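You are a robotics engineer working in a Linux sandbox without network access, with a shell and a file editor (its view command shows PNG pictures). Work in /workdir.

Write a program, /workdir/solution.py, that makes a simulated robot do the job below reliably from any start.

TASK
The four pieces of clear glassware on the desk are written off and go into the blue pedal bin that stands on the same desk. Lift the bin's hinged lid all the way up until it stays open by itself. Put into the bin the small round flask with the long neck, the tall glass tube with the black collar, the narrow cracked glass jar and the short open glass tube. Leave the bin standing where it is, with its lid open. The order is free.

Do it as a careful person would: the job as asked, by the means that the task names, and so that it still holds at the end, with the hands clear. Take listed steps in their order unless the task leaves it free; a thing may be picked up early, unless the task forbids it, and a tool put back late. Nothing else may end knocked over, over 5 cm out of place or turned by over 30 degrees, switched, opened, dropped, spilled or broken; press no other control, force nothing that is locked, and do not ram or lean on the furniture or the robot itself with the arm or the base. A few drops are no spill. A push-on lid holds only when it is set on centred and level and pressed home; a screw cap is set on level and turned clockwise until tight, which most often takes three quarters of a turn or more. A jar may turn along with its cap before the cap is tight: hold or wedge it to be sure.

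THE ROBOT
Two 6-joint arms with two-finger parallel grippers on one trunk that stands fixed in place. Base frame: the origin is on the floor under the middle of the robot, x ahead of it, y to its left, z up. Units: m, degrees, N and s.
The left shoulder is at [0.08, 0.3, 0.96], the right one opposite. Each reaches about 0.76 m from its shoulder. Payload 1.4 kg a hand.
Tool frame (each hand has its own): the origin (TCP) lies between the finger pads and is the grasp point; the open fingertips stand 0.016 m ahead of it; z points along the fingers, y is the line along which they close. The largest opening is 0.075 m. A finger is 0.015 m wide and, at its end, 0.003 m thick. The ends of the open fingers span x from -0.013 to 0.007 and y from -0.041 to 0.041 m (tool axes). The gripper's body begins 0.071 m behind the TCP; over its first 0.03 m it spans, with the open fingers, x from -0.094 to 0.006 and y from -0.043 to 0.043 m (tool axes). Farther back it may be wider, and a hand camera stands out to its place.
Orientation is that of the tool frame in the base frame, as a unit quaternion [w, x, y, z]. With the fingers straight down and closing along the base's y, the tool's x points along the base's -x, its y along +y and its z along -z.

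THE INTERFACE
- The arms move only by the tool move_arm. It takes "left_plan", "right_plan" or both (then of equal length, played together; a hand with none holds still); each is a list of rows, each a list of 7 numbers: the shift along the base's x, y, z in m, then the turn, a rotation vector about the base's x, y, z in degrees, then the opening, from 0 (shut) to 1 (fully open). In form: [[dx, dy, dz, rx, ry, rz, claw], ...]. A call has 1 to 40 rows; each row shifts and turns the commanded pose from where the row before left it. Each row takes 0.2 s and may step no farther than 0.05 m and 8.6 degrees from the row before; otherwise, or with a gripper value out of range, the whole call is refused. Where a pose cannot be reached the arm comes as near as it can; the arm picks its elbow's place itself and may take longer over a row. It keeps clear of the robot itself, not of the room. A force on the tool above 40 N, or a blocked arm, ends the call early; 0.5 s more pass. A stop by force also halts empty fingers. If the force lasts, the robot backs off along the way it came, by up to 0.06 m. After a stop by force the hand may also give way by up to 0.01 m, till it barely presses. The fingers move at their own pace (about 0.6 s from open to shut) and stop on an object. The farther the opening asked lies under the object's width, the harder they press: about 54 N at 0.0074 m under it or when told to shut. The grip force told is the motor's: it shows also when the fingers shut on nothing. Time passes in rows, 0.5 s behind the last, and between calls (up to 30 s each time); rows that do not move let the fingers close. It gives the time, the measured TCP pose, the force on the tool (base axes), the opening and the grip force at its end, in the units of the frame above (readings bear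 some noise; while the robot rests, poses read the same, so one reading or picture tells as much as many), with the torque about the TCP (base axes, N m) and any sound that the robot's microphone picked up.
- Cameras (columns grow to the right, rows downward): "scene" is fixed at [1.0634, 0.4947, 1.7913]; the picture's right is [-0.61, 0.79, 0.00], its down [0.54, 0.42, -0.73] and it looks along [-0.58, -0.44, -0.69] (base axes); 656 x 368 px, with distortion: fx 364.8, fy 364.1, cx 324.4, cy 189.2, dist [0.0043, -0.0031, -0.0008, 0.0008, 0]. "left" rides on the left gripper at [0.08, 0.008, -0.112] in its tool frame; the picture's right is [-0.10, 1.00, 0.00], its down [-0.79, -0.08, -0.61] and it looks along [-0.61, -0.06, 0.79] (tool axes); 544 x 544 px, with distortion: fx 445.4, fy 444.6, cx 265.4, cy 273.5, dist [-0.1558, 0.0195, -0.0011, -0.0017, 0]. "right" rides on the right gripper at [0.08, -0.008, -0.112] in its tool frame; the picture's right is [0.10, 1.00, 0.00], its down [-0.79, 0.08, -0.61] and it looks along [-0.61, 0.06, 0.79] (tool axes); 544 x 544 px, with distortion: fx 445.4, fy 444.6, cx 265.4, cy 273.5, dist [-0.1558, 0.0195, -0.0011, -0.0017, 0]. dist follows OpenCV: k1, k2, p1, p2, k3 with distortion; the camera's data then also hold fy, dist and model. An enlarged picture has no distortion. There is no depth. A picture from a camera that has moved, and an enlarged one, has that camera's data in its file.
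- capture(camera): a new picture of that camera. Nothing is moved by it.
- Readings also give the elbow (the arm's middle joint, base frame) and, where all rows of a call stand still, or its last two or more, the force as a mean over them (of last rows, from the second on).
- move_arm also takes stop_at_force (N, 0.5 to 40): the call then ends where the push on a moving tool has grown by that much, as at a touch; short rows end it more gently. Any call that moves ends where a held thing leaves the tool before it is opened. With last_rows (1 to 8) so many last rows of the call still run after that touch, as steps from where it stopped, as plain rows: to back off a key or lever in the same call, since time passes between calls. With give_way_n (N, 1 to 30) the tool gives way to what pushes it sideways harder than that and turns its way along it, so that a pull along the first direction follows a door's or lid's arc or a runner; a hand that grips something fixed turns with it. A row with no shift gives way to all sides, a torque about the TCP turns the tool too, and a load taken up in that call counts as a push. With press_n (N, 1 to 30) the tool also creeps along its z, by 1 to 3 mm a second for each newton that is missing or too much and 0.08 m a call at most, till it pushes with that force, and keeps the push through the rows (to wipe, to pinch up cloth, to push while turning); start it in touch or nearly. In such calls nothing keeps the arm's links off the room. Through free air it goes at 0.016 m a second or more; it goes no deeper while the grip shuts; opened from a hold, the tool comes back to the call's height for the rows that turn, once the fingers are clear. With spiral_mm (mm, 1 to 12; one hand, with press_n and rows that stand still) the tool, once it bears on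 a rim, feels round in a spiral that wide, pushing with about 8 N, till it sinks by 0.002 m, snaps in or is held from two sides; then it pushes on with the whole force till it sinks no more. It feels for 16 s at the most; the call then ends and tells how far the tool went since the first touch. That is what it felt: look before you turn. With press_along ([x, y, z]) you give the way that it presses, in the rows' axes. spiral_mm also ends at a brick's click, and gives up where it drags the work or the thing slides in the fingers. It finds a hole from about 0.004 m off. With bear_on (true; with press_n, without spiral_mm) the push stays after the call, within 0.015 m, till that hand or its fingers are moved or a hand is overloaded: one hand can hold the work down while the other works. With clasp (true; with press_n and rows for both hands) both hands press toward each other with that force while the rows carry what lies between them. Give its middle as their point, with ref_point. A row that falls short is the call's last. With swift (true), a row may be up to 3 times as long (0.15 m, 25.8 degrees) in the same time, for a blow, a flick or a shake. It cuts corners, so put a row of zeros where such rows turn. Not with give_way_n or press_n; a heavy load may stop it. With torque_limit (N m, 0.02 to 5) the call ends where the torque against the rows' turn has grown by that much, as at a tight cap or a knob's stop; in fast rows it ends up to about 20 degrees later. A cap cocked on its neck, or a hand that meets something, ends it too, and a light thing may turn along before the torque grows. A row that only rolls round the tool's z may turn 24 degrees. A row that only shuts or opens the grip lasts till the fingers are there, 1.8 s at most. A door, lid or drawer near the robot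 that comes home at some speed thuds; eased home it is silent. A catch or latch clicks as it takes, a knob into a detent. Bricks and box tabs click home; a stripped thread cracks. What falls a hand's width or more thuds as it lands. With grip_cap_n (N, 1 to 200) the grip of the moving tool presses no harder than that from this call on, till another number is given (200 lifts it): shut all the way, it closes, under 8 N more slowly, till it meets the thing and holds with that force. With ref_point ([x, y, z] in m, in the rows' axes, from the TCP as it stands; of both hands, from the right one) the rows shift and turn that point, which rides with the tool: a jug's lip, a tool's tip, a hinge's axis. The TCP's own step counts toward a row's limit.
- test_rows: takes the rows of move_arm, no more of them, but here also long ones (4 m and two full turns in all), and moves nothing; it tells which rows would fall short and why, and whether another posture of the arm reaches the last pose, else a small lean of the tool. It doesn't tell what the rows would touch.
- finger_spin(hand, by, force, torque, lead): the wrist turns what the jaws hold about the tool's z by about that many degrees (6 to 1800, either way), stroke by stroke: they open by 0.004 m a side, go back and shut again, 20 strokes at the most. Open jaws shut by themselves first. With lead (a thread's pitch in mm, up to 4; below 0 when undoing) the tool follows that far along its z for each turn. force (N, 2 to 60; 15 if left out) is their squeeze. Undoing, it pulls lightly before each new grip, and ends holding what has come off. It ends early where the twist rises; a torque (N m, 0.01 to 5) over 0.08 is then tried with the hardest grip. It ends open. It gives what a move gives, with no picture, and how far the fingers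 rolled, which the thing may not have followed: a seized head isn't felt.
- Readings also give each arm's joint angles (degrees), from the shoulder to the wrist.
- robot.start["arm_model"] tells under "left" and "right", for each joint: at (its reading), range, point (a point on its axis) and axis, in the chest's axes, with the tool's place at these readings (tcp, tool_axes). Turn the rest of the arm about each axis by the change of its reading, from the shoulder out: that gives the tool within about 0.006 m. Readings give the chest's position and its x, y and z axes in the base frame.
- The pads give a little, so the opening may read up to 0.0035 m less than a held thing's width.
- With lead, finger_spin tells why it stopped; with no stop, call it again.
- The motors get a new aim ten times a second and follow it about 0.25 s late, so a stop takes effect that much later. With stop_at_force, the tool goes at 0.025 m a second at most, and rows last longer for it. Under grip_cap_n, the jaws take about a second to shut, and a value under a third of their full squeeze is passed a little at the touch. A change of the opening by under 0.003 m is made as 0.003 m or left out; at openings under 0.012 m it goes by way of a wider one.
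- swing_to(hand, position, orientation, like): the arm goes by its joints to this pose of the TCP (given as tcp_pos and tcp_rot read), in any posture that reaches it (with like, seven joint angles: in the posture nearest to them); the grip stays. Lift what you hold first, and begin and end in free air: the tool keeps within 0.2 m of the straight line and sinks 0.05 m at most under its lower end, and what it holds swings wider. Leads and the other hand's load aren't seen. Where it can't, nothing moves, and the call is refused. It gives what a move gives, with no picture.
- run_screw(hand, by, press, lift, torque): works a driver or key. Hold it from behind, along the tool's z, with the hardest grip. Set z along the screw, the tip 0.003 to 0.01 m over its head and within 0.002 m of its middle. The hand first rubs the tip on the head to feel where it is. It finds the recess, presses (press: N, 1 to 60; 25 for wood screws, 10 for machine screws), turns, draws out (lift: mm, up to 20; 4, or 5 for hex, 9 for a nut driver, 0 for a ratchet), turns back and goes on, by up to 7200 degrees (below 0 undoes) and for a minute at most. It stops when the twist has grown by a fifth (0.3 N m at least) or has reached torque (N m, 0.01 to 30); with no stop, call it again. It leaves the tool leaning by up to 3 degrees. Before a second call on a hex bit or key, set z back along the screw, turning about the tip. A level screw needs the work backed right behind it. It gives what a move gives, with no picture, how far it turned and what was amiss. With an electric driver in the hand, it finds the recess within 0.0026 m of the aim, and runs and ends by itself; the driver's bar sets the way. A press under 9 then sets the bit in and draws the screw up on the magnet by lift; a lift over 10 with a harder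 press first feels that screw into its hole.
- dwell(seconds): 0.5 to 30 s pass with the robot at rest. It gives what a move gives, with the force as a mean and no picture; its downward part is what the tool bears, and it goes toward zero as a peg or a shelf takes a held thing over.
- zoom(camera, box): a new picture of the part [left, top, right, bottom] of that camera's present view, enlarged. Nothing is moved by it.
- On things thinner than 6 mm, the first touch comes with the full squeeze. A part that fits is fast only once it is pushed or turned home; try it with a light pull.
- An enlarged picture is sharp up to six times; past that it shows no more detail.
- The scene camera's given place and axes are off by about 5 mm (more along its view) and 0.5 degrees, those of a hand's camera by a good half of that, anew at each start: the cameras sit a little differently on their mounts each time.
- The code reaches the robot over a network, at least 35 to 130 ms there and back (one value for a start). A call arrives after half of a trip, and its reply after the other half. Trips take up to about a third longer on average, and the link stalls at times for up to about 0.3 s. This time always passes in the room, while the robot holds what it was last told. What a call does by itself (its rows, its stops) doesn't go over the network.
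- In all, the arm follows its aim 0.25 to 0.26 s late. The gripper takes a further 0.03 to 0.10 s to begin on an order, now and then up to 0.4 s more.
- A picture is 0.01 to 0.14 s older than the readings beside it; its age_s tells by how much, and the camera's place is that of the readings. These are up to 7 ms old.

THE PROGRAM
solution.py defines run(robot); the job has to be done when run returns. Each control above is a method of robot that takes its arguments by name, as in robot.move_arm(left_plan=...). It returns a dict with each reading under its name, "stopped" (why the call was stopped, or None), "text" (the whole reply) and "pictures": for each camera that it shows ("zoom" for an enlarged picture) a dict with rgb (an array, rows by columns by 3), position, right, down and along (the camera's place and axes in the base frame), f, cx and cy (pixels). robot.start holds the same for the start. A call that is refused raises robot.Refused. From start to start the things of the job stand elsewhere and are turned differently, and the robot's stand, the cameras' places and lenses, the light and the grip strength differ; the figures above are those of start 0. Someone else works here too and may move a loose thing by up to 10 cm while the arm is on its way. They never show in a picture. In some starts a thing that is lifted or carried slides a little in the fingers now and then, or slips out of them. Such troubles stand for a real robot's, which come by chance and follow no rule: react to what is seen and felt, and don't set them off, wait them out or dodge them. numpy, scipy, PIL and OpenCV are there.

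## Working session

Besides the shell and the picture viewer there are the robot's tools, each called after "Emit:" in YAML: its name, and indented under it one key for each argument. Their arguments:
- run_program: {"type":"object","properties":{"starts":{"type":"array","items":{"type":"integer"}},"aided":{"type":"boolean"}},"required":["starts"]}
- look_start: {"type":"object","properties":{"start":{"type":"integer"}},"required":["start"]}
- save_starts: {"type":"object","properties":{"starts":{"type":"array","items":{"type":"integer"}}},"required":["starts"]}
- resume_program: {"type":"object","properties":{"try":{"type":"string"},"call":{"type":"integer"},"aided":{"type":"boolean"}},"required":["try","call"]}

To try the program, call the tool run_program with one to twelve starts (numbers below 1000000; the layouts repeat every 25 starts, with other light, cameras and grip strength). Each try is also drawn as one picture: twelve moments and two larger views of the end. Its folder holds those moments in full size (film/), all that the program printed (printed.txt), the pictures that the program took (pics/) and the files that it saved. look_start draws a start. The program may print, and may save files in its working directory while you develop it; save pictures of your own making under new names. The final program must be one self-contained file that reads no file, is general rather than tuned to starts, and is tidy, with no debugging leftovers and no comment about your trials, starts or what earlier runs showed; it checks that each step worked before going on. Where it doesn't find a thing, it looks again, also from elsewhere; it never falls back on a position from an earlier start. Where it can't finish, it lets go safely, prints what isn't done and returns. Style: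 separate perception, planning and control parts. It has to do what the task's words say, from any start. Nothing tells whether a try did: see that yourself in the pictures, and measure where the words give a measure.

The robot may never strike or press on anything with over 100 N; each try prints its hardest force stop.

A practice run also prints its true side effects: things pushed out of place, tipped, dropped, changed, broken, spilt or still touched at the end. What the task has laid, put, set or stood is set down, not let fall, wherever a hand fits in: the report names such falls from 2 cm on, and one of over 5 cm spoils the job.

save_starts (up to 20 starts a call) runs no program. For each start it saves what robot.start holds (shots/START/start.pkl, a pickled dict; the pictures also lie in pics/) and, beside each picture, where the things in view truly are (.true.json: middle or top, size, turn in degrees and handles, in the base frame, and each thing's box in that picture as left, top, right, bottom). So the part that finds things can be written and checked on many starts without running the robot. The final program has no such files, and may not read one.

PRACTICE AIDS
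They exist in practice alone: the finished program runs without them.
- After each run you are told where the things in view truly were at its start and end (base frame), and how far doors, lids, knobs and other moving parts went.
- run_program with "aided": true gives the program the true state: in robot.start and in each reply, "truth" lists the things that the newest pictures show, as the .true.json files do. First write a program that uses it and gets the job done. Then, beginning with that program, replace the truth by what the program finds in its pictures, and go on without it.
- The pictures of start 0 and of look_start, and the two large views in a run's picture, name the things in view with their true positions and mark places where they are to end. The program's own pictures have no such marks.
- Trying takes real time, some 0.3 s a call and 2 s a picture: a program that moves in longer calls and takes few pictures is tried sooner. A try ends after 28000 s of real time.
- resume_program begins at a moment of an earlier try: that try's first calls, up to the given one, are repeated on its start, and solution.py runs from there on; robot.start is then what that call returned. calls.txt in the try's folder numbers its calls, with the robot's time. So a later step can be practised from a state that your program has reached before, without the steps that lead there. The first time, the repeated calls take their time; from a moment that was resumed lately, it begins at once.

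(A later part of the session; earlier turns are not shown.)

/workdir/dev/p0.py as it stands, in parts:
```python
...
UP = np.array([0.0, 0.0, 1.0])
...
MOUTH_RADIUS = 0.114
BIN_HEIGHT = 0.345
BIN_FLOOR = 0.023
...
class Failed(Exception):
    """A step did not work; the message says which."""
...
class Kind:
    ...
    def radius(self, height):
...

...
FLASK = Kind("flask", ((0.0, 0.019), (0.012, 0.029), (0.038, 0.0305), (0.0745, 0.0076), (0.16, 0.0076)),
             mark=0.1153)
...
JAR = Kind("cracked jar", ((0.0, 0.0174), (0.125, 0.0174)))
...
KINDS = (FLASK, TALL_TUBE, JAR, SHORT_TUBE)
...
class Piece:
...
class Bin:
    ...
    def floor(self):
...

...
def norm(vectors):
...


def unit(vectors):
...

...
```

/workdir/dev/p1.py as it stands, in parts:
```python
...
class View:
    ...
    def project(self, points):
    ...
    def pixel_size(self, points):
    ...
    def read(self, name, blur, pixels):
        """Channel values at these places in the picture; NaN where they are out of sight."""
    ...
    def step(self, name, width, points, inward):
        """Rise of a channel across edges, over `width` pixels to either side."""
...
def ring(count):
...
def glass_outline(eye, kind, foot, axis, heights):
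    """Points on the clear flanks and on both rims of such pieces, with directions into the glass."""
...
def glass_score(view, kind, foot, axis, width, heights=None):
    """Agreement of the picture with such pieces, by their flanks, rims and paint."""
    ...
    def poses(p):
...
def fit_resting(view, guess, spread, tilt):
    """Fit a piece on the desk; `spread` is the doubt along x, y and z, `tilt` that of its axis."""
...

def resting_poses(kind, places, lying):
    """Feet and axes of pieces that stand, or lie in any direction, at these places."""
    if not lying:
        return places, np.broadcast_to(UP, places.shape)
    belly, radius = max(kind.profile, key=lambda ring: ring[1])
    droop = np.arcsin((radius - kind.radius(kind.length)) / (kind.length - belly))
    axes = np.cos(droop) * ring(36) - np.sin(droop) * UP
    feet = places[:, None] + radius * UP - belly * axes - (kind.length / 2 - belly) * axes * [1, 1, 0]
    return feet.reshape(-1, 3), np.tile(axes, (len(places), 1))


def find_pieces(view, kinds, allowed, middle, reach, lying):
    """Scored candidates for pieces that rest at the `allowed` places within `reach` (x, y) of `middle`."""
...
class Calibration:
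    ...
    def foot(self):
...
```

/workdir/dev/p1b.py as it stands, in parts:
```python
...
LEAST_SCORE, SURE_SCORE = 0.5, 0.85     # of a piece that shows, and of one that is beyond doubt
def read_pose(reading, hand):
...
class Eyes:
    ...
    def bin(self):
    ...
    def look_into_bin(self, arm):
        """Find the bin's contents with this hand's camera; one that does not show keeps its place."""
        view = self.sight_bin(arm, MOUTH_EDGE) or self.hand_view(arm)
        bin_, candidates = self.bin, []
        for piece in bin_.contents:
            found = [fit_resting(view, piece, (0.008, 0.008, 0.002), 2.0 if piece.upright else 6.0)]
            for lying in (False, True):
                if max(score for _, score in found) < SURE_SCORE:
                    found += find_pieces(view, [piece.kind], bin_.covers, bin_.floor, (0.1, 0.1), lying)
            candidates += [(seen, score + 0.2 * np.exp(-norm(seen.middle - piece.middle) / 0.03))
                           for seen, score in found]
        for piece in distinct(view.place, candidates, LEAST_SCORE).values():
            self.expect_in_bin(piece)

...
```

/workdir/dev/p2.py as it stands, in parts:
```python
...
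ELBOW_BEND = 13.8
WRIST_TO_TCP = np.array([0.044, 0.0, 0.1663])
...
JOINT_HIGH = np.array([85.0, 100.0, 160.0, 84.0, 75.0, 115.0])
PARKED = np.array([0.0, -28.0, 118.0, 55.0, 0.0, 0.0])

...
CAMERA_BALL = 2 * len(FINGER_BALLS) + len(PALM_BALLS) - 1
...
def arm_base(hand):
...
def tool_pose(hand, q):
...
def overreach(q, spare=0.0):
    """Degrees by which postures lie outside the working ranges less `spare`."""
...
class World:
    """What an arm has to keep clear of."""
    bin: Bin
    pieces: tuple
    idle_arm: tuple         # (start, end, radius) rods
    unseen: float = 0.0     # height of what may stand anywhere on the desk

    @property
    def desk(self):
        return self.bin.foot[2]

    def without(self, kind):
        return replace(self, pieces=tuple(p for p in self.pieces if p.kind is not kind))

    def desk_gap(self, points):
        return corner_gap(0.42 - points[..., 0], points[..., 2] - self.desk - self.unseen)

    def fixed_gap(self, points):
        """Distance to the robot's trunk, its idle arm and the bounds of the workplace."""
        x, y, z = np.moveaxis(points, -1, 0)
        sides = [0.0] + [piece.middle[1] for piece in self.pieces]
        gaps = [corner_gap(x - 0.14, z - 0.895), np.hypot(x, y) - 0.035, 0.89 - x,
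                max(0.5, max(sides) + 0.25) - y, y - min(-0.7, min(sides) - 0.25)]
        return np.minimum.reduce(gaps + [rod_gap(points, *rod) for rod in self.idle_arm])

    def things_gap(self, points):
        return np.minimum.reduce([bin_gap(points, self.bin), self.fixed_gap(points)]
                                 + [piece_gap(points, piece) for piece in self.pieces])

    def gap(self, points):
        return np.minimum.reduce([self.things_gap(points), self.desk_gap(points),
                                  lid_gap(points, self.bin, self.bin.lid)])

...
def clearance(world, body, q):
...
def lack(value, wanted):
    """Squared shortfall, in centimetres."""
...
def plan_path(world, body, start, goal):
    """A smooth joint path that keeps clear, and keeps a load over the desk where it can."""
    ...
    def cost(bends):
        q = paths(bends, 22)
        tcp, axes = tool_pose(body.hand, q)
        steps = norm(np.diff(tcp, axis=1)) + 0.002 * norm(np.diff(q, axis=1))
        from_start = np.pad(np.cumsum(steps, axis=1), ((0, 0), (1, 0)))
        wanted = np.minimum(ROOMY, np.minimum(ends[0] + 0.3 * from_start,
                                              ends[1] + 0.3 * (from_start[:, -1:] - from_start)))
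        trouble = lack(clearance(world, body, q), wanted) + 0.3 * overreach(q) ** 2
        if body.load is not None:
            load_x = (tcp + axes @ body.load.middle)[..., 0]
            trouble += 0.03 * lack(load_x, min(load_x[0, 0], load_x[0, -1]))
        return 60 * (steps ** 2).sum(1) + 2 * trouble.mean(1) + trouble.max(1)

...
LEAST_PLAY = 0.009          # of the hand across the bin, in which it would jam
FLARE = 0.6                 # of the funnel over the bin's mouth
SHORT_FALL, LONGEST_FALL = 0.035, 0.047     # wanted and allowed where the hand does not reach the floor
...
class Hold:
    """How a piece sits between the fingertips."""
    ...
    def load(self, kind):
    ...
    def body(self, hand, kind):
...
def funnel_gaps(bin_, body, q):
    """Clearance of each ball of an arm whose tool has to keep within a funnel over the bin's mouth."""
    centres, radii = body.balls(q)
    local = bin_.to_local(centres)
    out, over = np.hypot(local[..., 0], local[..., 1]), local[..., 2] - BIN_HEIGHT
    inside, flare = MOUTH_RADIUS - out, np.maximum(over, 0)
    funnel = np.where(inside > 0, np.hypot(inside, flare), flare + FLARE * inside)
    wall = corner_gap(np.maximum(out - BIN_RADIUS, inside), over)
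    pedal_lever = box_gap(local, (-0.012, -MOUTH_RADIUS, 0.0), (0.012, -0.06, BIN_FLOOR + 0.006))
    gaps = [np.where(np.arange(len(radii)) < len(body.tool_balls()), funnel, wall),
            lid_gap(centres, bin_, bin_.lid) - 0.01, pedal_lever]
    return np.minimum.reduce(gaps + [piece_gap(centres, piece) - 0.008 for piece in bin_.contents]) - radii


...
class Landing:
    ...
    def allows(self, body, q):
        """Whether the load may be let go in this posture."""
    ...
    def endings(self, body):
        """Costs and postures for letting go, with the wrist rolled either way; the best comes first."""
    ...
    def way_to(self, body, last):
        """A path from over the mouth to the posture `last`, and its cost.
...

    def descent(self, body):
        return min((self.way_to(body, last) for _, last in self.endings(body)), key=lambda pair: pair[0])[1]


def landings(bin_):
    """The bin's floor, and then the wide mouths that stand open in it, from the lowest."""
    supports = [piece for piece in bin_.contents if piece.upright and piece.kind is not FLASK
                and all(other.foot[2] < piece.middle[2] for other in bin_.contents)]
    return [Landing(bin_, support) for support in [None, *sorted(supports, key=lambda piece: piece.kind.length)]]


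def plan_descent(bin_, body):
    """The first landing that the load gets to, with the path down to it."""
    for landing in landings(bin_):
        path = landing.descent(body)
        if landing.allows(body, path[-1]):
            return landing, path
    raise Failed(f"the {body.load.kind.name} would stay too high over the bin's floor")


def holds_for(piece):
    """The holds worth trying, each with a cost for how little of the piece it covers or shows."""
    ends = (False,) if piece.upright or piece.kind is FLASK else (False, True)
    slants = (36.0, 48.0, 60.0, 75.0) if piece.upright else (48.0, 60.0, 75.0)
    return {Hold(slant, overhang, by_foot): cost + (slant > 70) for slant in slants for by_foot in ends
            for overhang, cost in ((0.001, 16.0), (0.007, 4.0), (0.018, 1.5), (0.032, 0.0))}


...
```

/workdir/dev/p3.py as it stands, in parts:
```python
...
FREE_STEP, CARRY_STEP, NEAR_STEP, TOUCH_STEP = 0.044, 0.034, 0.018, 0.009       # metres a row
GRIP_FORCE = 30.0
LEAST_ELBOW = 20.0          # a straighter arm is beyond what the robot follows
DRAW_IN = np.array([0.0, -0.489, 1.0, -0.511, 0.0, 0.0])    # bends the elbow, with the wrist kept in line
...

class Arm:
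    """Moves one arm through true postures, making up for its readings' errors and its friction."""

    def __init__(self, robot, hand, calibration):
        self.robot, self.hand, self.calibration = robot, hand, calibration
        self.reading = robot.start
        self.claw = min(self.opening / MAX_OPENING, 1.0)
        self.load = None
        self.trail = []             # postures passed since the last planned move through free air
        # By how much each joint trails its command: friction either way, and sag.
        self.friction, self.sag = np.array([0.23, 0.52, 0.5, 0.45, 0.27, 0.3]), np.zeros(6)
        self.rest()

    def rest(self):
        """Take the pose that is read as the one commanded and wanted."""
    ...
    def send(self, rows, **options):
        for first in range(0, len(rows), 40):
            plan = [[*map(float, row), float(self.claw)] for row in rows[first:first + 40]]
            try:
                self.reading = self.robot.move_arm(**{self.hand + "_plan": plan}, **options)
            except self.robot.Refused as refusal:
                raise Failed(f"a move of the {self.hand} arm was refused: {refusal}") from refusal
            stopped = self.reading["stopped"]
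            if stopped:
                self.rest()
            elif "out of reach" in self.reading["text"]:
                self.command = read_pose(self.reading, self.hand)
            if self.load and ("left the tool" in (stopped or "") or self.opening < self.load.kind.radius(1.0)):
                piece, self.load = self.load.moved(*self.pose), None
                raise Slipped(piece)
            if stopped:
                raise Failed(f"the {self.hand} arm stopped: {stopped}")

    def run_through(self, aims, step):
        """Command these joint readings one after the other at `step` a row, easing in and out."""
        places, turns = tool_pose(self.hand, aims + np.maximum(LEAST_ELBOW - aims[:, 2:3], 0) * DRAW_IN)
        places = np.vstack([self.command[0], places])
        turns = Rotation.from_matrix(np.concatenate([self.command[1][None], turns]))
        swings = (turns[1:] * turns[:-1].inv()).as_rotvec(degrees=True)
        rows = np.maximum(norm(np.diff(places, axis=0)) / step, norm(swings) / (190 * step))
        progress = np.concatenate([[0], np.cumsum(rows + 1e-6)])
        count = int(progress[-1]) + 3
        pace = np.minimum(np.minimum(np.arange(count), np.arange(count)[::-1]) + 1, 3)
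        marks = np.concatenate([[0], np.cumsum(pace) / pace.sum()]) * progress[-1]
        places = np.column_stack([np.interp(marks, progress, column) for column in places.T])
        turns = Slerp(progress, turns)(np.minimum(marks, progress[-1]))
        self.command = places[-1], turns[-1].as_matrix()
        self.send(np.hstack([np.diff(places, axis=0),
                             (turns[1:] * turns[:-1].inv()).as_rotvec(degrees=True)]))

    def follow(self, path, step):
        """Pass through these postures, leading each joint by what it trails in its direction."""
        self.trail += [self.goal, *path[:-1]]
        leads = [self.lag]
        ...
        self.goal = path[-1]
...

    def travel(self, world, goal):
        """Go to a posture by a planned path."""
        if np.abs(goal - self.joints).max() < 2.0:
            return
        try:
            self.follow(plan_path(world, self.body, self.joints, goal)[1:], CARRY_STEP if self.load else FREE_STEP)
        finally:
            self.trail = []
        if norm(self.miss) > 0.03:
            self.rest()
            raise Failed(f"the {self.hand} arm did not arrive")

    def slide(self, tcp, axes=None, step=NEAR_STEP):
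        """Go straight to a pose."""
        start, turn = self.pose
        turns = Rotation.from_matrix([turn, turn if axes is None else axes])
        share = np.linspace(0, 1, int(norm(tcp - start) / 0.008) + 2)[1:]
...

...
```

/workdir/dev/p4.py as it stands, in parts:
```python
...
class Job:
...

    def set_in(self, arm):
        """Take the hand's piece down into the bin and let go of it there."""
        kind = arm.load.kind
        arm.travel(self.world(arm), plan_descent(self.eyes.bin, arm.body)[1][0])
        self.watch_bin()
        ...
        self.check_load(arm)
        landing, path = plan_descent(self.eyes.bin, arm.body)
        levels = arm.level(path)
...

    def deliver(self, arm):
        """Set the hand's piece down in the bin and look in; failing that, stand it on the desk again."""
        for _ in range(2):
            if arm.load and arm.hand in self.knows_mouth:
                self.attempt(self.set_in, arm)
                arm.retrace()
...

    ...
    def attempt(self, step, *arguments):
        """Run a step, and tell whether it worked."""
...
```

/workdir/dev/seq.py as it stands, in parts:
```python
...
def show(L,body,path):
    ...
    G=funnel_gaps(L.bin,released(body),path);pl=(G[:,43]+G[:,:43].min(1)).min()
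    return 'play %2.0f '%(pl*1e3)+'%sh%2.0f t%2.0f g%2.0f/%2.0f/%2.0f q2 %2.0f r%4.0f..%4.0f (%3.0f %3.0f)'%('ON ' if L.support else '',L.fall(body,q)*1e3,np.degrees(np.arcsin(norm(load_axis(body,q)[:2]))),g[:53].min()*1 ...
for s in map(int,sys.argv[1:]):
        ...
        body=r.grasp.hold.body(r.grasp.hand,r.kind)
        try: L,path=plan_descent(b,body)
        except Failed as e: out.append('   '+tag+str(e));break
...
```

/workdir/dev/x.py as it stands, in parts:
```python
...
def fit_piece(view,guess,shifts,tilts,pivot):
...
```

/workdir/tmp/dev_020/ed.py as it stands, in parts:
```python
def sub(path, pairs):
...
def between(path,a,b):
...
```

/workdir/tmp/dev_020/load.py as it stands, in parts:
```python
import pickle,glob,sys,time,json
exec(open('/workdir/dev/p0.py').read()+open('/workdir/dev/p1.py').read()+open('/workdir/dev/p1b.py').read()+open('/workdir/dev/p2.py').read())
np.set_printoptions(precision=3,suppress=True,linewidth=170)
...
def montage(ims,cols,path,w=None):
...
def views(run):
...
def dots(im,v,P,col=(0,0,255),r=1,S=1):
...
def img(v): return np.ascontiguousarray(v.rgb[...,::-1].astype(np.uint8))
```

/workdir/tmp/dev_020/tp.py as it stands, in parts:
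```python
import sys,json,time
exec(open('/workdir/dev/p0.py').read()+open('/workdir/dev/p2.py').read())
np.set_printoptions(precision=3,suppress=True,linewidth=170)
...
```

```bash
cd /workdir && cat > dev/e.py <<'EOF'
from ed import *
sub('dev/p2.py',[
("""        trouble = lack(clearance(world, body, q), wanted) + 0.3 * overreach(q) ** 2
""","""        stretch = np.maximum(min(start[2], goal[2], BENT_ELBOW) - q[..., 2], 0)
        trouble = lack(clearance(world, body, q), wanted) + 0.3 * (overreach(q) + stretch) ** 2
"""),
("PARKED = np.array(","BENT_ELBOW = 46.0           # from here on the arm is well away from being straight\nPARKED = np.array("),
("""    inside, flare = MOUTH_RADIUS - out, np.maximum(over, 0)
""","""    inside, flare = MOUTH_RADIUS - out, np.maximum(over, 0)
    inside[..., CAMERA_BALL] -= RIM_SPARE * np.exp(-np.square(over[..., CAMERA_BALL] / 0.025))
"""),
("FLARE = 0.6 ","RIM_SPARE = 0.004           # more for the camera where it could catch on the rim\nFLARE = 0.6 "),
(between('dev/p2.py','    def descent(self, body):','def landings'),
'''    def descents(self, body):
        """The paths after which the load may be let go; the best comes first."""
        ways = sorted((self.way_to(body, last) for _, last in self.endings(body)), key=lambda pair: pair[0])
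        return [path for _, path in ways if self.allows(body, path[-1])]


'''),
(between('dev/p2.py','def plan_descent(','def holds_for'),
'''def plan_descent(bin_, body, attempt):
    """The first landing that the load gets to, with a path down to it; attempts differ where they can."""
    for landing in landings(bin_):
        paths = landing.descents(body)
        if paths:
            return landing, paths[attempt % len(paths)]
    raise Failed(f"the {body.load.kind.name} would stay too high over the bin's floor")


'''),
("slants = (36.0, 48.0, 60.0, 75.0) if piece.upright else (48.0, 60.0, 75.0)\n    return {Hold(slant, overhang, by_foot): cost + (slant > 70) for slant in slants for by_foot in ends",
 "return {Hold(slant, overhang, by_foot): cost + (slant > 70)\n            for slant in (44.0, 52.0, 62.0, 75.0) for by_foot in ends"),
])
sub('dev/p3.py',[
("LEAST_ELBOW = 20.0 ","LEAST_ELBOW = 22.0 "),
("""        self.trail = []             # postures passed since the last planned move through free air
""","""        self.trail = []             # postures passed since the last planned move through free air
        self.adrift = False         # whether the robot has changed the commanded pose by itself
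"""),
(between('dev/p3.py','    @property\n    def read_joints','    @property\n    def joints'),
'''    @property
    def angles(self):
        return self.reading[self.hand + "_joint angles"]

    @property
    def overstretched(self):
        """Whether the elbow has gone through the straight, from where the arm cannot draw in."""
        return self.angles[3] < ELBOW_BEND + 2

    @property
    def read_joints(self):
        """The posture, with the elbow on its usual side, that puts the tool where it is read."""
        swing, shoulder, _, elbow, bend, side, roll = self.angles
        mirror = -1 if self.hand == "left" else 1
        q = np.array([mirror * swing, shoulder, elbow, bend, mirror * (side - 90), mirror * roll])
        return drawn_in(q, 2 * ELBOW_BEND - elbow)

'''),
("class Arm:",'''def drawn_in(q, elbow):
    """These postures with the elbow bent at least so far."""
    return q + np.maximum(elbow - q[..., 2:3], 0) * DRAW_IN


class Arm:'''),
(between('dev/p3.py','            if stopped:\n                self.rest()','            if self.load and ("left'),
'''            if stopped or "out of reach" in self.reading["text"]:
                self.command, self.adrift = read_pose(self.reading, self.hand), True
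            if stopped:
                self.goal = self.joints
'''),
(between('dev/p3.py','    def run_through','    def follow'),
'''    def rows_through(self, places, turns):
        """The rows that take the commanded pose through these poses."""
        turns = Rotation.from_matrix(np.concatenate([self.command[1][None], turns]))
        return np.hstack([np.diff(places, axis=0, prepend=[self.command[0]]),
                          (turns[1:] * turns[:-1].inv()).as_rotvec(degrees=True)])

    def command_poses(self, places, turns):
        rows, self.command = self.rows_through(places, turns), (places[-1], turns[-1])
        self.send(rows)

    def run_through(self, aims, step):
        """Command these joint readings one after the other at `step` a row, easing in and out."""
        places, turns = tool_pose(self.hand, drawn_in(aims, LEAST_ELBOW))
        rows = self.rows_through(places, turns)
        progress = np.cumsum([0, *np.maximum(norm(rows[:, :3]), norm(rows[:, 3:]) / 190) / step + 1e-6])
        count = int(progress[-1]) + 3
        pace = np.minimum(np.minimum(np.arange(count), np.arange(count)[::-1]) + 1, 3)
        marks = np.cumsum(pace) / pace.sum() * progress[-1]
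        places, turns = np.vstack([self.command[0], places]), [self.command[1], *turns]
        self.command_poses(np.column_stack([np.interp(marks, progress, column) for column in places.T]),
                           Slerp(progress, Rotation.from_matrix(turns))(marks).as_matrix())

    def swing(self, q):
        """Command the pose of joint readings near the present ones outright, and not as a step."""
        tcp, axes = tool_pose(self.hand, q)
        with suppress(self.robot.Refused):
            self.reading = self.robot.swing_to(
                hand=self.hand, position=tcp.tolist(), like=list(self.angles),
                orientation=np.roll(Rotation.from_matrix(axes).as_quat(), 1).tolist())
            self.rest()
            if not self.reading["stopped"]:
                self.command, self.adrift = (tcp, axes), False

    def recover(self):
        """In free air, make sure of the commanded pose and bring the elbow to its usual side.

        The elbow of a straight arm goes the way that the hand tips as it draws in.
        """
        bent = drawn_in(self.read_joints, 30.0)
        straight = bent + (ELBOW_BEND - bent[2]) * DRAW_IN - [0.0, 0.0, 0.0, 8.4, 0.0, 0.0]
        for _ in range(6):
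            if self.overstretched:
                self.swing(straight)
                places, turns = tool_pose(self.hand, np.array([straight] * 6 + [bent]))
                places[:-1] += 0.0015 * unit(places[0] - turns[0] @ WRIST_TO_TCP - arm_base(self.hand))
                self.command_poses(places, turns)
                self.goal = self.joints
        if self.overstretched:
            raise Failed(f"the {self.hand} elbow stays overstretched")
        if self.adrift:
            self.swing(bent)

'''),
(between('dev/p3.py','    def travel','    def slide'),
'''    def travel(self, world, goal):
        """Go to a posture by a planned path; a stretched arm is first seen to draw in."""
        self.recover()
        if np.abs(goal - self.joints).max() < 2.0:
            return
        path = plan_path(world, self.body, self.joints, goal)[1:]
        for part in filter(len, np.split(path, [np.argmax(path[:, 2] > BENT_ELBOW)])):
            try:
                self.follow(part, CARRY_STEP if self.load else FREE_STEP)
            finally:
                self.trail = []
            if self.overstretched or norm(self.miss) > 0.03:
                self.goal = self.joints
                raise Failed(f"the {self.hand} arm did not arrive")

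'''),
])
sub('dev/p4.py',[
("    def set_in(self, arm):","    def set_in(self, arm, attempt):"),
("plan_descent(self.eyes.bin, arm.body)[1][0]","plan_descent(self.eyes.bin, arm.body, attempt)[1][0]"),
("landing, path = plan_descent(self.eyes.bin, arm.body)","landing, path = plan_descent(self.eyes.bin, arm.body, attempt)"),
("""        for _ in range(2):
            if arm.load and arm.hand in self.knows_mouth:
                self.attempt(self.set_in, arm)""","""        for attempt in range(3):
            if arm.load and arm.hand in self.knows_mouth:
                self.attempt(self.set_in, arm, attempt)"""),
])
sub('dev/seq.py',[("plan_descent(b,body)","plan_descent(b,body,0)"),
("    return 'play %2.0f '%(pl*1e3)","    k=np.abs(cen[:,43,2]-L.bin.foot[2]-BIN_HEIGHT).argmin()\n    return 'rim %2.0f play %2.0f '%(G[k,43]*1e3+4,pl*1e3)")])
EOF
cd /workdir && PYTHONPATH=dev python3 dev/e.py && (OPENBLAS_NUM_THREADS=1 python3 dev/seq.py 10 4 3 2 > /tmp/a.txt 2>&1 & OPENBLAS_NUM_THREADS=1 python3 dev/seq.py 13 17 0 1 8 > /tmp/b.txt 2>&1; wait; cat /tmp/a.txt /tmp/b.txt)
```

```text
10 [0.64 0.05] 36s
   cr l 52/ 1 c 0 rim 13 play 10 h45 t11 g 2/ 2/99 q2 24 r  68..  31 ( 34 -47)
   fl r 62/32 c 9 stage
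   fl l 62/ 7 c 1 rim  7 play 16 h27 t 9 g 3/ 4/23 q2 24 r -25.. -25 ( 42  23)
   ta r 62/32 c 9 stage
   ta l 62/ 7 c 0 rim 11 play 14 h25 t 4 g 5/ 4/15 q2 24 r  26..  24 (-17 -74)
   sh l 62/18 c 0 rim 18 play 15 ON h 0 t 1 g 4/13/23 q2 33 r  61..  12 ( 34 -48)
4 [0.59 0.05] 30s
   sh l 44/ 7 c 0 rim 10 play 11 h33 t11 g 4/ 4/99 q2 29 r -52.. -50 ( 46  11)
   cr l 44/ 7 c 0 rim 15 play 12 h23 t 8 g 5/ 7/29 q2 30 r  66..  44 ( 21 -47)
   fl l 62/ 7 c 1 rim 14 play 16 h 9 t 9 g 4/ 9/12 q2 31 r -40.. -45 ( 14  71)
   ta r 52/32 c 8 stage
   ta l 52/18 c 0 rim 14 play 14 h 6 t 4 g 6/10/15 q2 28 r  41..  42 (-37 -73)
3 [0.59 0.  ] 23s
   sh l 52/ 1 c 2 rim 15 play 10 h40 t13 g 3/ 3/99 q2 28 r  69..  44 ( 16 -43)
   cr l 44/ 7 c 0 rim  6 play 11 h33 t10 g-0/ 4/34 q2 24 r -41.. -43 ( 61  11)
   fl r 52/ 7 c 0 rim  9 play 17 h11 t 6 g 5/ 9/20 q2 28 r -38.. -37 (  9  59)
   ta r 52/ 7 c 0 rim 10 play 21 h13 t 4 g 6/ 9/16 q2 27 r  36..  34 ( 74 -43)
2 [ 0.59 -0.25] 11s
   sh r 52/ 7 c 9 rim 20 play 21 h13 t13 g10/ 7/99 q2 33 r  73..  64 ( 15 -34)
   cr r 44/18 c 0 rim 14 play 20 h 8 t 8 g 9/ 8/37 q2 33 r -65.. -57 ( 19  38)
   fl r 44/18 c 2 rim 17 play 16 h-4 t 8 g 8/15/17 q2 35 r  49..  46 ( 75  -2)
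   ta r 52/18 c 0 rim 17 play 34 h 9 t 9 g 8/20/16 q2 33 r  42..  32 ( 41 -79)
13 [0.64 0.05] 31s
   cr l 52/ 1 c 0 rim 13 play 10 h45 t11 g 2/ 2/99 q2 24 r  68..  31 ( 34 -47)
   fl l 62/ 7 c 1 rim  7 play 16 h27 t 9 g 3/ 5/23 q2 24 r -24.. -24 ( 43  23)
   ta r 52/32 c 9 stage
   ta l 52/ 7 c 1 rim  6 play 11 h24 t 6 g 2/ 4/11 q2 25 r  33..  33 (  0 -89)
   sh l 62/18 c 0 rim 17 play 15 ON h 0 t 1 g 4/13/20 q2 34 r  60..  11 ( 35 -48)
17 [0.64 0.05] 36s
   cr l 52/ 1 c 0 rim  6 play 11 h45 t11 g 2/ 2/99 q2 24 r -30.. -31 ( 57   6)
   fl r 52/32 c 9 stage
   fl l 62/ 7 c 1 rim 12 play 17 h28 t 9 g 6/ 5/23 q2 24 r  56..  25 ( 13 -46)
   ta r 52/32 c 9 stage
   ta l 62/ 7 c 0 rim  9 play 14 h24 t 4 g 3/ 4/21 q2 24 r -39.. -23 ( 43  61)
   sh l 62/18 c 0 rim 16 play 15 ON h 0 t 0 g 5/15/23 q2 30 r -40.. -14 ( 58   6)
0 [0.59 0.15] 16s
   sh l 44/ 7 c 0 rim 19 play 15 h17 t10 g 7/ 7/99 q2 33 r  71..  54 ( 16 -34)
   cr l 44/ 7 c 0 rim 14 play 19 h 8 t 7 g 9/ 9/28 q2 32 r -51.. -50 ( 36  25)
   fl l 62/18 c 6 rim 18 play 18 h 9 t11 g 8/ 9/14 q2 25 r  86..  66 (-48 -54)
   ta r 52/32 c 7 stage
   ta l 44/18 c 0 rim 16 play 31 h 1 t 3 g11/12/23 q2 32 r  26..  10 ( 75 -19)
1 [0.59 0.1 ] 9s
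   sh l 44/ 7 c 0 rim 13 play 13 h24 t10 g 6/ 6/99 q2 31 r -55.. -53 ( 38  17)
   cr l 44/ 7 c 0 rim 17 play 16 h15 t 8 g 7/ 8/24 q2 32 r  67..  46 ( 21 -39)
   fl l 62/ 7 c 0 rim 12 play 17 h 6 t 7 g 6/11/14 q2 28 r -61.. -65 (  0  72)
   ta l 44/18 c 0 rim 14 play 26 h 6 t 4 g10/10/21 q2 32 r  46..   8 ( 80 -23)
8 [ 0.59 -0.15] 12s
   sh l 62/32 c 8 stage
   sh r 44/ 7 c 0 rim 18 play 15 h17 t10 g 7/ 7/99 q2 33 r -74.. -53 ( 16  34)
   cr r 44/ 7 c 1 rim 19 play 19 h 8 t 7 g 9/10/29 q2 33 r  65..  51 ( 36 -26)
   fl r 62/ 7 c 0 rim 19 play 15 h 4 t10 g 6/12/14 q2 34 r -57.. -56 (-41  64)
   ta r 44/18 c 0 rim 11 play 21 h 1 t 3 g 6/12/23 q2 31 r -27.. -10 ( 75  17)
```

```bash
cd /workdir && cat > dev/t.py <<'EOF'
exec(open('/workdir/dev/load.py').read())
K={k.name:k for k in KINDS}
L=views('025_start29');ims=[]
for i in (48,71):
    e=L[i];v=e['view'];im=cv2.resize(img(v),None,fx=2,fy=2,interpolation=cv2.INTER_CUBIC)
    for n,f,a in e['contents']:
        p=Piece(K[n],f,a)
        if p.kind is JAR:
            g=Piece(JAR,np.array([*f[:2],e['foot'][2]+BIN_FLOOR]))
            for col,(sh,ti,piv) in zip(((0,0,255),(0,255,0),(255,0,0)),((.008,2,.7),(.012,10,.7),(.008,10,0))):
                tilts=np.radians(ti)*np.eye(3)[:2]
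                s,sc=fit_piece(v,g,np.diag([sh,sh,.002]),tilts,piv*JAR.length);print(i,sh,ti,piv,round(sc,2),(s.foot-e['foot'])*1e3,s.axis,(s.middle-e['foot'])*1e3)
                fl,ri=glass_outline(v.place,JAR,s.foot,s.axis,np.linspace(.005,.12,20));dots(im,v,ri[0],col,1,2)
    c=v.project(e['foot']+[0,0,.05]).astype(int)*2;ims.append(im[max(c[1]-300,0):c[1]+300,max(c[0]-300,0):c[0]+300])
montage(ims,2,'/tmp/m.png')
EOF
OPENBLAS_NUM_THREADS=1 python3 dev/t.py
```

```text
48 0.008 2 0.7 0.46 [63.819 15.691 23.166] [ 0.002 -0.03   1.   ] [63.929 13.823 85.638]
48 0.012 10 0.7 0.52 [64.21  19.626 23.906] [-0.078 -0.051  0.996] [59.33  16.42  86.133]
48 0.008 10 0 0.81 [62.114 17.446 22.889] [-0.209  0.041  0.977] [49.034 19.992 83.952]
71 0.008 2 0.7 0.48 [64.117 16.816 23.006] [ 0.003 -0.034  0.999] [64.285 14.684 85.469]
71 0.012 10 0.7 0.84 [60.88  18.531 28.85 ] [ 0.303 -0.168  0.938] [79.793  8.003 87.482]
71 0.008 10 0 0.9 [63.738 19.454 23.373] [-0.236  0.02   0.972] [48.986 20.673 84.095]
```

View /tmp/m.png

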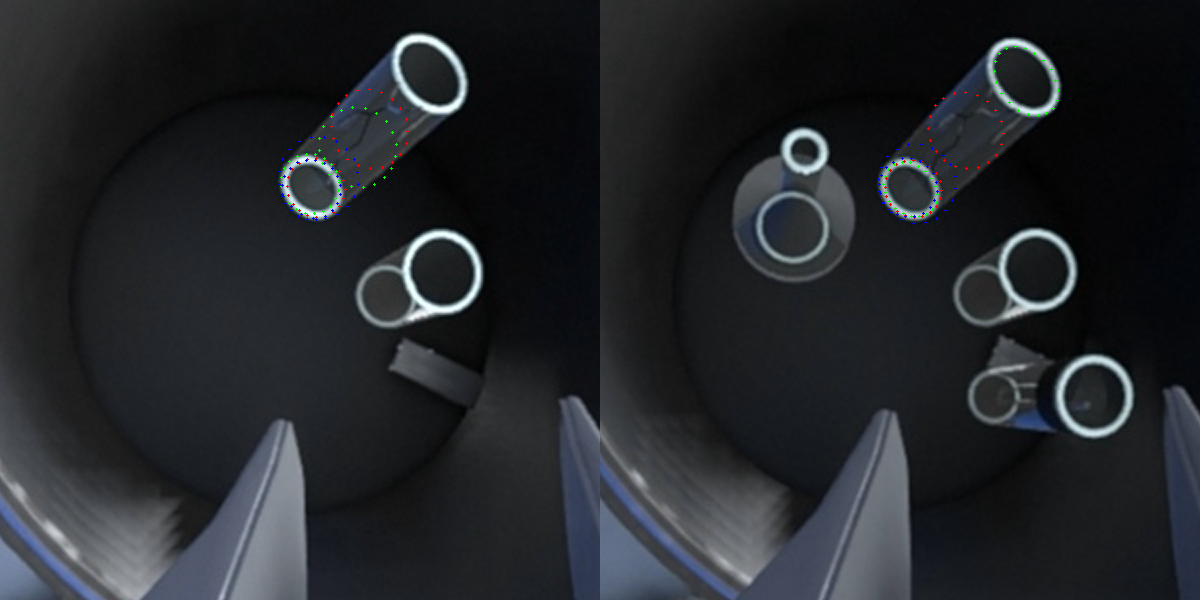

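```bash
cd /workdir && cat > dev/e.py <<'EOF'
from ed import *
sub('dev/p1.py',[
("def resting_poses(",'''def fit_leaning(view, standing, floor):
    """Fit a piece that has tipped over its foot against the wall of the bin with this floor."""
    kind = standing.kind
    lean = (floor + (MOUTH_RADIUS - kind.radius(kind.length)) * ring(150) - standing.foot) * [1, 1, 0]
    lean = lean[norm(lean) < max(0.9 * kind.length, norm(lean).min() + 0.001)] / kind.length
    axes = unit(lean + np.outer(np.sqrt(np.maximum(1 - norm(lean) ** 2, 0)), UP))
    feet = standing.foot + np.outer(kind.radius(0.0) * norm(lean), UP)
    best = glass_score(view, kind, feet, axes, 0.003 / view.pixel_size(standing.middle)).argmax()
    return fit_resting(view, Piece(kind, feet[best], axes[best]), (0.004, 0.004, 0.003), 3.0)


def resting_poses('''),
])
sub('dev/p1b.py',[
("""            for lying in (False, True):
                if max(score for _, score in found) < SURE_SCORE:
                    found += find_pieces(view, [piece.kind], bin_.covers""","""            if piece.upright and found[0][1] < SURE_SCORE:
                found.append(fit_leaning(view, found[0][0], bin_.floor))
            for lying in (False, True):
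                if max(score for _, score in found) < SURE_SCORE:
                    found += find_pieces(view, [piece.kind], bin_.covers"""),
])
sub('dev/p2.py',[("if piece.upright and piece.kind is not FLASK","if piece.axis[2] > 0.995 and piece.kind is not FLASK")])
EOF
PYTHONPATH=dev python3 dev/e.py && cat > dev/t.py <<'EOF'
exec(open('/workdir/dev/load.py').read())
K={k.name:k for k in KINDS}
for run in ('025_start29','025_start28'):
  for i,e in enumerate(views(run)):
    if e['tag']!='peek': continue
    v=e['view'];fl=e['foot']+BIN_FLOOR*UP
    for n,f,a in e['contents']:
        s,sc=fit_resting(v,Piece(K[n],np.array([*f[:2],fl[2]])),(.008,.008,.002),2.)
        l,lc=fit_leaning(v,s,fl);print(run[-2:],i,n[:5],'up %.2f lean %.2f'%(sc,lc),l.axis,(l.middle-fl)*1e3)
EOF
OPENBLAS_NUM_THREADS=1 python3 dev/t.py
```

```text
29 10 short up 0.58 lean 0.07 [ 0.277 -0.282  0.918] [ 40.819 -58.551  55.322]
29 48 short up 0.66 lean 0.09 [ 0.276 -0.297  0.914] [ 41.123 -59.333  56.768]
29 48 crack up 0.50 lean 0.76 [ 0.288 -0.151  0.946] [78.991  7.073 63.114]
29 56 short up 0.77 lean 0.19 [ 0.292 -0.288  0.912] [ 40.054 -58.012  57.245]
29 56 crack up 0.50 lean 0.80 [ 0.281 -0.151  0.948] [79.254  7.039 63.328]
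29 56 flask up 0.54 lean 0.15 [0.308 0.142 0.941] [38.619 78.179 82.84 ]
29 71 short up 0.62 lean 0.25 [-0.304 -0.45   0.84 ] [  9.736 -66.697  54.88 ]
29 71 crack up 0.48 lean 0.84 [ 0.291 -0.167  0.942] [78.744  8.217 65.651]
29 71 flask up 0.61 lean 0.16 [0.289 0.128 0.949] [37.725 78.012 81.667]
29 71 tall  up 0.77 lean 0.24 [ 0.075 -0.152  0.986] [-16.936 -84.844  85.218]
28 18 short up 0.73 lean 0.09 [-0.895 -0.089  0.437] [-30.479 -50.943  38.698]
28 26 short up 0.75 lean 0.15 [-0.158 -0.41   0.898] [  3.642 -70.154  56.206]
28 26 crack up 0.69 lean 0.01 [0.1   0.492 0.865] [53.636 47.991 63.08 ]
28 28 short up 0.59 lean 0.04 [-0.221 -0.451  0.865] [  4.346 -68.542  54.74 ]
28 28 crack up 0.78 lean 0.34 [0.264 0.055 0.963] [66.582 23.906 62.98 ]
28 35 short up 0.62 lean 0.13 [-0.153 -0.359  0.921] [  5.964 -72.55   57.995]
28 35 crack up 0.99 lean 0.22 [0.259 0.216 0.941] [62.81  23.772 65.447]
28 35 flask up 0.83 lean 0.19 [0.159 0.314 0.936] [13.95  78.048 84.513]
28 46 short up 0.87 lean 0.26 [-0.161 -0.342  0.926] [  4.755 -72.61   58.732]
28 46 crack up 0.91 lean 0.16 [0.309 0.155 0.938] [66.158 18.008 64.926]
28 46 flask up 0.85 lean 0.16 [0.17  0.288 0.942] [15.712 76.6   84.571]
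28 46 tall  up 1.25 lean 1.29 [-0.001 -0.003  1.   ] [ 76.418 -37.955  91.086]
```

```bash
cd /workdir && ./mk x && python3 -m pyflakes solution.py 2>/dev/null | head
```

```text
2244 solution.py
```

Emit:
run_program:
  starts: [10,0]
  aided: true

```text
start 10: the program crashed; ended at 465 s after 218 calls; force stops 0; side effects: cracked jar is still touched; volumetric flask was let fall 2 cm into its place; viscometer tube was let fall 3 cm into its place; picture: runs/031_start10/film.png
truly, at the start (base frame, m): broken glass bin lid middle [0.64, 0.049, 1.093], turned to -0.0 degrees (shut 0.0, open 94.0); cracked jar middle [0.556, 0.319, 0.792], turned -75.0 degrees; broken glass bin middle [0.64, 0.05, 0.902], turned 0.0 degrees; volumetric flask middle [0.539, -0.282, 0.81], turned 9.0 degrees; corrosion tube middle [0.702, 0.293, 0.785], turned -53.0 degrees; viscometer tube middle [0.715, -0.275, 0.815], turned 21.0 degrees; broken glass bin pedal middle [0.64, -0.1, 0.769], turned to -0.0 degrees (shut 0.0, open 6.0)
truly, at the end (base frame, m): broken glass bin lid middle [0.64, 0.198, 1.204], turned to 94.0 degrees (shut 0.0, open 94.0); cracked jar middle [0.707, 0.07, 1.098], turned -98.0 degrees; broken glass bin middle [0.64, 0.05, 0.902], turned 0.0 degrees; corrosion tube middle [0.723, 0.074, 0.978], turned 14.0 degrees; broken glass bin pedal middle [0.639, -0.1, 0.769], turned to -0.0 degrees (shut 0.0, open 6.0)
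truly, parts that move: broken glass bin lid turns from 0 (shut) to 94 (open) degrees: -0 at the start, -0 to 94 on the way, 94 at the end; broken glass bin pedal turns from 0 (shut) to 6 (open) degrees: -0 at the start, -0 to -0 on the way, -0 at the end
1, 0, -2] tilt 0.4 err [-3, 0, 4]
   load open 35.1 over 16 slant 76
   LOW short h 169 plan 174 miss [0, 0, 10] gap [44 45 38] [-17, -5, 2] site [62, 28] q [-30.  61.  33.  15. -48. -15.] F [-0.8, 1.3, 2.1] err [-3, 0, 3] tilt 1 call 190
   bin l shade False [ 0.4  0.2 -0.4  0.7  1.6  6.1] [645, 43, 730]
   peek#44 [('fl', [27, -34, 1], 0, [4, 2, 0]), ('ta', [54, 30, 8], 0, [0, 3, 7]), ('sh', [62, 28, 174], 0, [-16, -3, 4])]
   watch lid 94 head 0
ROUTE cracked jar left 75.0 0.032 None call 202 T 431
   fit#46 crack sc 1.26 moved [6, 21, 2] tilt 0.4 err [0, 1, 2]
   fit#47 crack sc 1.24 moved [-2, -2, -1] tilt 0.3 err [-2, -2, 2]
      slide err [1, 0, -2]
   fit#48 crack sc 1.25 moved [-1, 2, 0] tilt 0.1 err [-2, 0, 1]
      slide err [2, 1, 1]
   fit#49 crack sc 1.24 moved [1, 1, 0] tilt 0.2 err [-2, 1, 1]
   shut 0.0351 30.4
      slide err [-1, 0, -7]
   fit#50 crack sc 1.20 moved [1, 0, 4] tilt 1.1 err [-2, 0, 3]
   load open 35.1 over 35 slant 76
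   fit#51 crack sc 1.16 moved [0, -1, -1] tilt 0.1 err [-3, 3, 5]
   load open 35.1 over 34 slant 76
calls 218 {'move_arm': 750, 'capture': 82, 'zoom': 8} T 465 cpu 118 t 956
Traceback (most recent call last):
  File "solution.py", line 2243, in run
    try: G['job'].run()
         ~~~~~~~~~~~~^^
  File "solution.py", line 2148, in run
    failures += not self.attempt(self.move_one)
                    ~~~~~~~~~~~~^^^^^^^^^^^^^^^
  File "solution.py", line 2132, in attempt
    step(*arguments)
    ~~~~^^^^^^^^^^^^
  File "solution.py", line 2112, in move_one
    self.deliver(arm)
    ~~~~~~~~~~~~^^^^^
  File "solution.py", line 2078, in deliver
    self.attempt(self.set_in, arm, attempt)
    ~~~~~~~~~~~~^^^^^^^^^^^^^^^^^^^^^^^^^^^
  File "solution.py", line 2132, in attempt
    step(*arguments)
    ~~~~^^^^^^^^^^^^
  File "solution.py", line 2066, in set_in
    arm.lower(path[clear:], landing.stop_level(levels[-1]))
    ~~~~~~~~~^^^^^^^^^^^^^^^^^^^^^^^^^^^^^^^^^^^^^^^^^^^^^^
  File "solution.py", line 2194, in g
    r=f(self,*a,**k)
  File "solution.py", line 1819, in lower
    self.follow(stage, TOUCH_STEP)
    ~~~~~~~~~~~^^^^^^^^^^^^^^^^^^^
  File "solution.py", line 1769, in follow
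    self.goal = path[-1]
                ~~~~^^^^
IndexError: index -1 is out of bounds for axis 0 with size 0

start 0: the program ran to its end; ended at 498 s after 242 calls; force stops 0; side effects: volumetric flask was let fall 3 cm into its place; corrosion tube was let fall 3 cm into its place; picture: runs/031_start0/film.png
truly, at the start (base frame, m): broken glass bin lid middle [0.59, 0.149, 1.093], turned to -0.0 degrees (shut 0.0, open 94.0); cracked jar middle [0.486, 0.339, 0.792], turned 171.0 degrees; broken glass bin middle [0.59, 0.15, 0.902], turned 0.0 degrees; volumetric flask middle [0.656, -0.065, 0.81], turned 107.0 degrees; corrosion tube middle [0.539, 0.448, 0.785], turned -71.0 degrees; viscometer tube middle [0.724, -0.162, 0.815], turned -167.0 degrees; broken glass bin pedal middle [0.59, 0.0, 0.769], turned to -0.0 degrees (shut 0.0, open 6.0)
truly, at the end (base frame, m): broken glass bin lid middle [0.59, 0.298, 1.204], turned to 94.0 degrees (shut 0.0, open 94.0); cracked jar middle [0.626, 0.186, 0.816], turned -110.0 degrees; broken glass bin middle [0.59, 0.15, 0.902], turned 0.0 degrees; volumetric flask middle [0.665, 0.14, 0.834], turned 149.0 degrees; corrosion tube middle [0.603, 0.126, 0.809], turned -135.0 degrees; viscometer tube middle [0.548, 0.089, 0.839], turned 164.0 degrees
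truly, parts that move: broken glass bin lid turns from 0 (shut) to 94 (open) degrees: -0 at the start, -0 to 94 on the way, 94 at the end; broken glass bin pedal turns from 0 (shut) to 6 (open) degrees: -0 at the start, -0 to -0 on the way, -0 at the end
, 2]), ('fl', [77, -15, 1], 0, [5, 1, 1])]
   watch lid 93 head 0
ROUTE tall tube with the collar right 62.0 0.032 [ 0.538 -0.145  0.731] call 176 T 382
   fit#36 tall  sc 1.35 moved [5, 10, -1] tilt 0.5 err [6, 11, -1]
   fit#37 tall  sc 1.54 moved [3, 0, 1] tilt 0.3 err [9, 11, 0]
      slide err [-2, 0, -3]
   fit#38 tall  sc 1.41 moved [-1, -3, 0] tilt 0.8 err [9, 9, 0]
      slide err [-1, 1, 0]
   fit#39 tall  sc 1.34 moved [1, 0, 1] tilt 0.2 err [9, 8, 1]
   shut 0.0316 26.0
      slide err [-3, -2, -7]
   fit#40 tall  sc 1.48 moved [-7, -1, -26] tilt 0.8 err [9, 8, 2]
   load open 31.2 over 7 slant 61
   fit#41 tall  sc 1.50 moved [-1, -1, -1] tilt 0.2 err [8, 7, 0]
   load open 31.1 over 6 slant 61
   LOW tall  h -2 plan 3 miss [-4, 0, -6] F [0.3, -0.5, 1.3] err [8, 7, -1] tilt 1 call 192
      slide err [2, 0, 2]
   watch lid 93 head 0
ROUTE tall tube with the collar left 52.0 0.018 None call 198 T 419
   fit#43 tall  sc 1.32 moved [-1, -9, -4] tilt 0.9 err [6, -4, -3]
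   fit#44 tall  sc 1.30 moved [0, 3, 0] tilt 1.2 err [6, -3, -3]
      slide err [0, 0, 2]
   fit#45 tall  sc 1.43 moved [3, 2, -1] tilt 1.0 err [9, 0, -4]
      slide err [3, -1, 3]
   fit#46 tall  sc 1.39 moved [0, -2, 0] tilt 0.7 err [10, -2, -4]
      slide err [2, 0, 3]
   fit#47 tall  sc 1.38 moved [-3, 0, 0] tilt 0.3 err [7, -3, -4]
      slide err [-1, 0, -6]
   fit#48 tall  sc 1.43 moved [0, 0, 0] tilt 0.5 err [6, -3, -4]
      slide err [2, -1, 2]
   fit#49 tall  sc 1.43 moved [2, 3, 1] tilt 0.7 err [9, -1, -3]
   shut 0.031 26.2
      slide err [0, 3, -9]
   fit#50 tall  sc 1.23 moved [0, -1, 0] tilt 0.9 err [11, -3, -2]
   load open 31.0 over 17 slant 51
   fit#51 tall  sc 1.45 moved [0, 2, 0] tilt 1.7 err [14, -1, -5]
   load open 31.0 over 16 slant 49
   LOW tall  h -8 plan -2 miss [1, 1, 1] gap [44 61 62] [6, 9, 10] site [-35, -73] q [-12.  62.  33.  69.  48.  63.] F [1.5, -0.9, 0.6] err [9, -1, -7] tilt 4 call 232
   bin l shade True [ 0.5  1.5 -0.8 -1.1  0.4  0.2] [593, 155, 731]
   peek#52 [('sh', [15, -27, 6], 0, [6, 3, 6]), ('cr', [38, 31, 2], 0, [6, 0, 3]), ('fl', [77, -14, 2], 0, [5, 1, 2]), ('ta', [-39, -63, 1], 0, [8, 3, 1])]
   watch lid 93 head 0
The flask is in the bin, let go from 23 mm.
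The tall tube with the collar is in the bin, let go from 0 mm.
The cracked jar is in the bin, let go from 0 mm.
The short tube is in the bin, let go from 16 mm.
The lid stands open.
calls 242 {'move_arm': 768, 'capture': 88, 'zoom': 13, 'swing_to': 2} T 498 cpu 98 t 968
```

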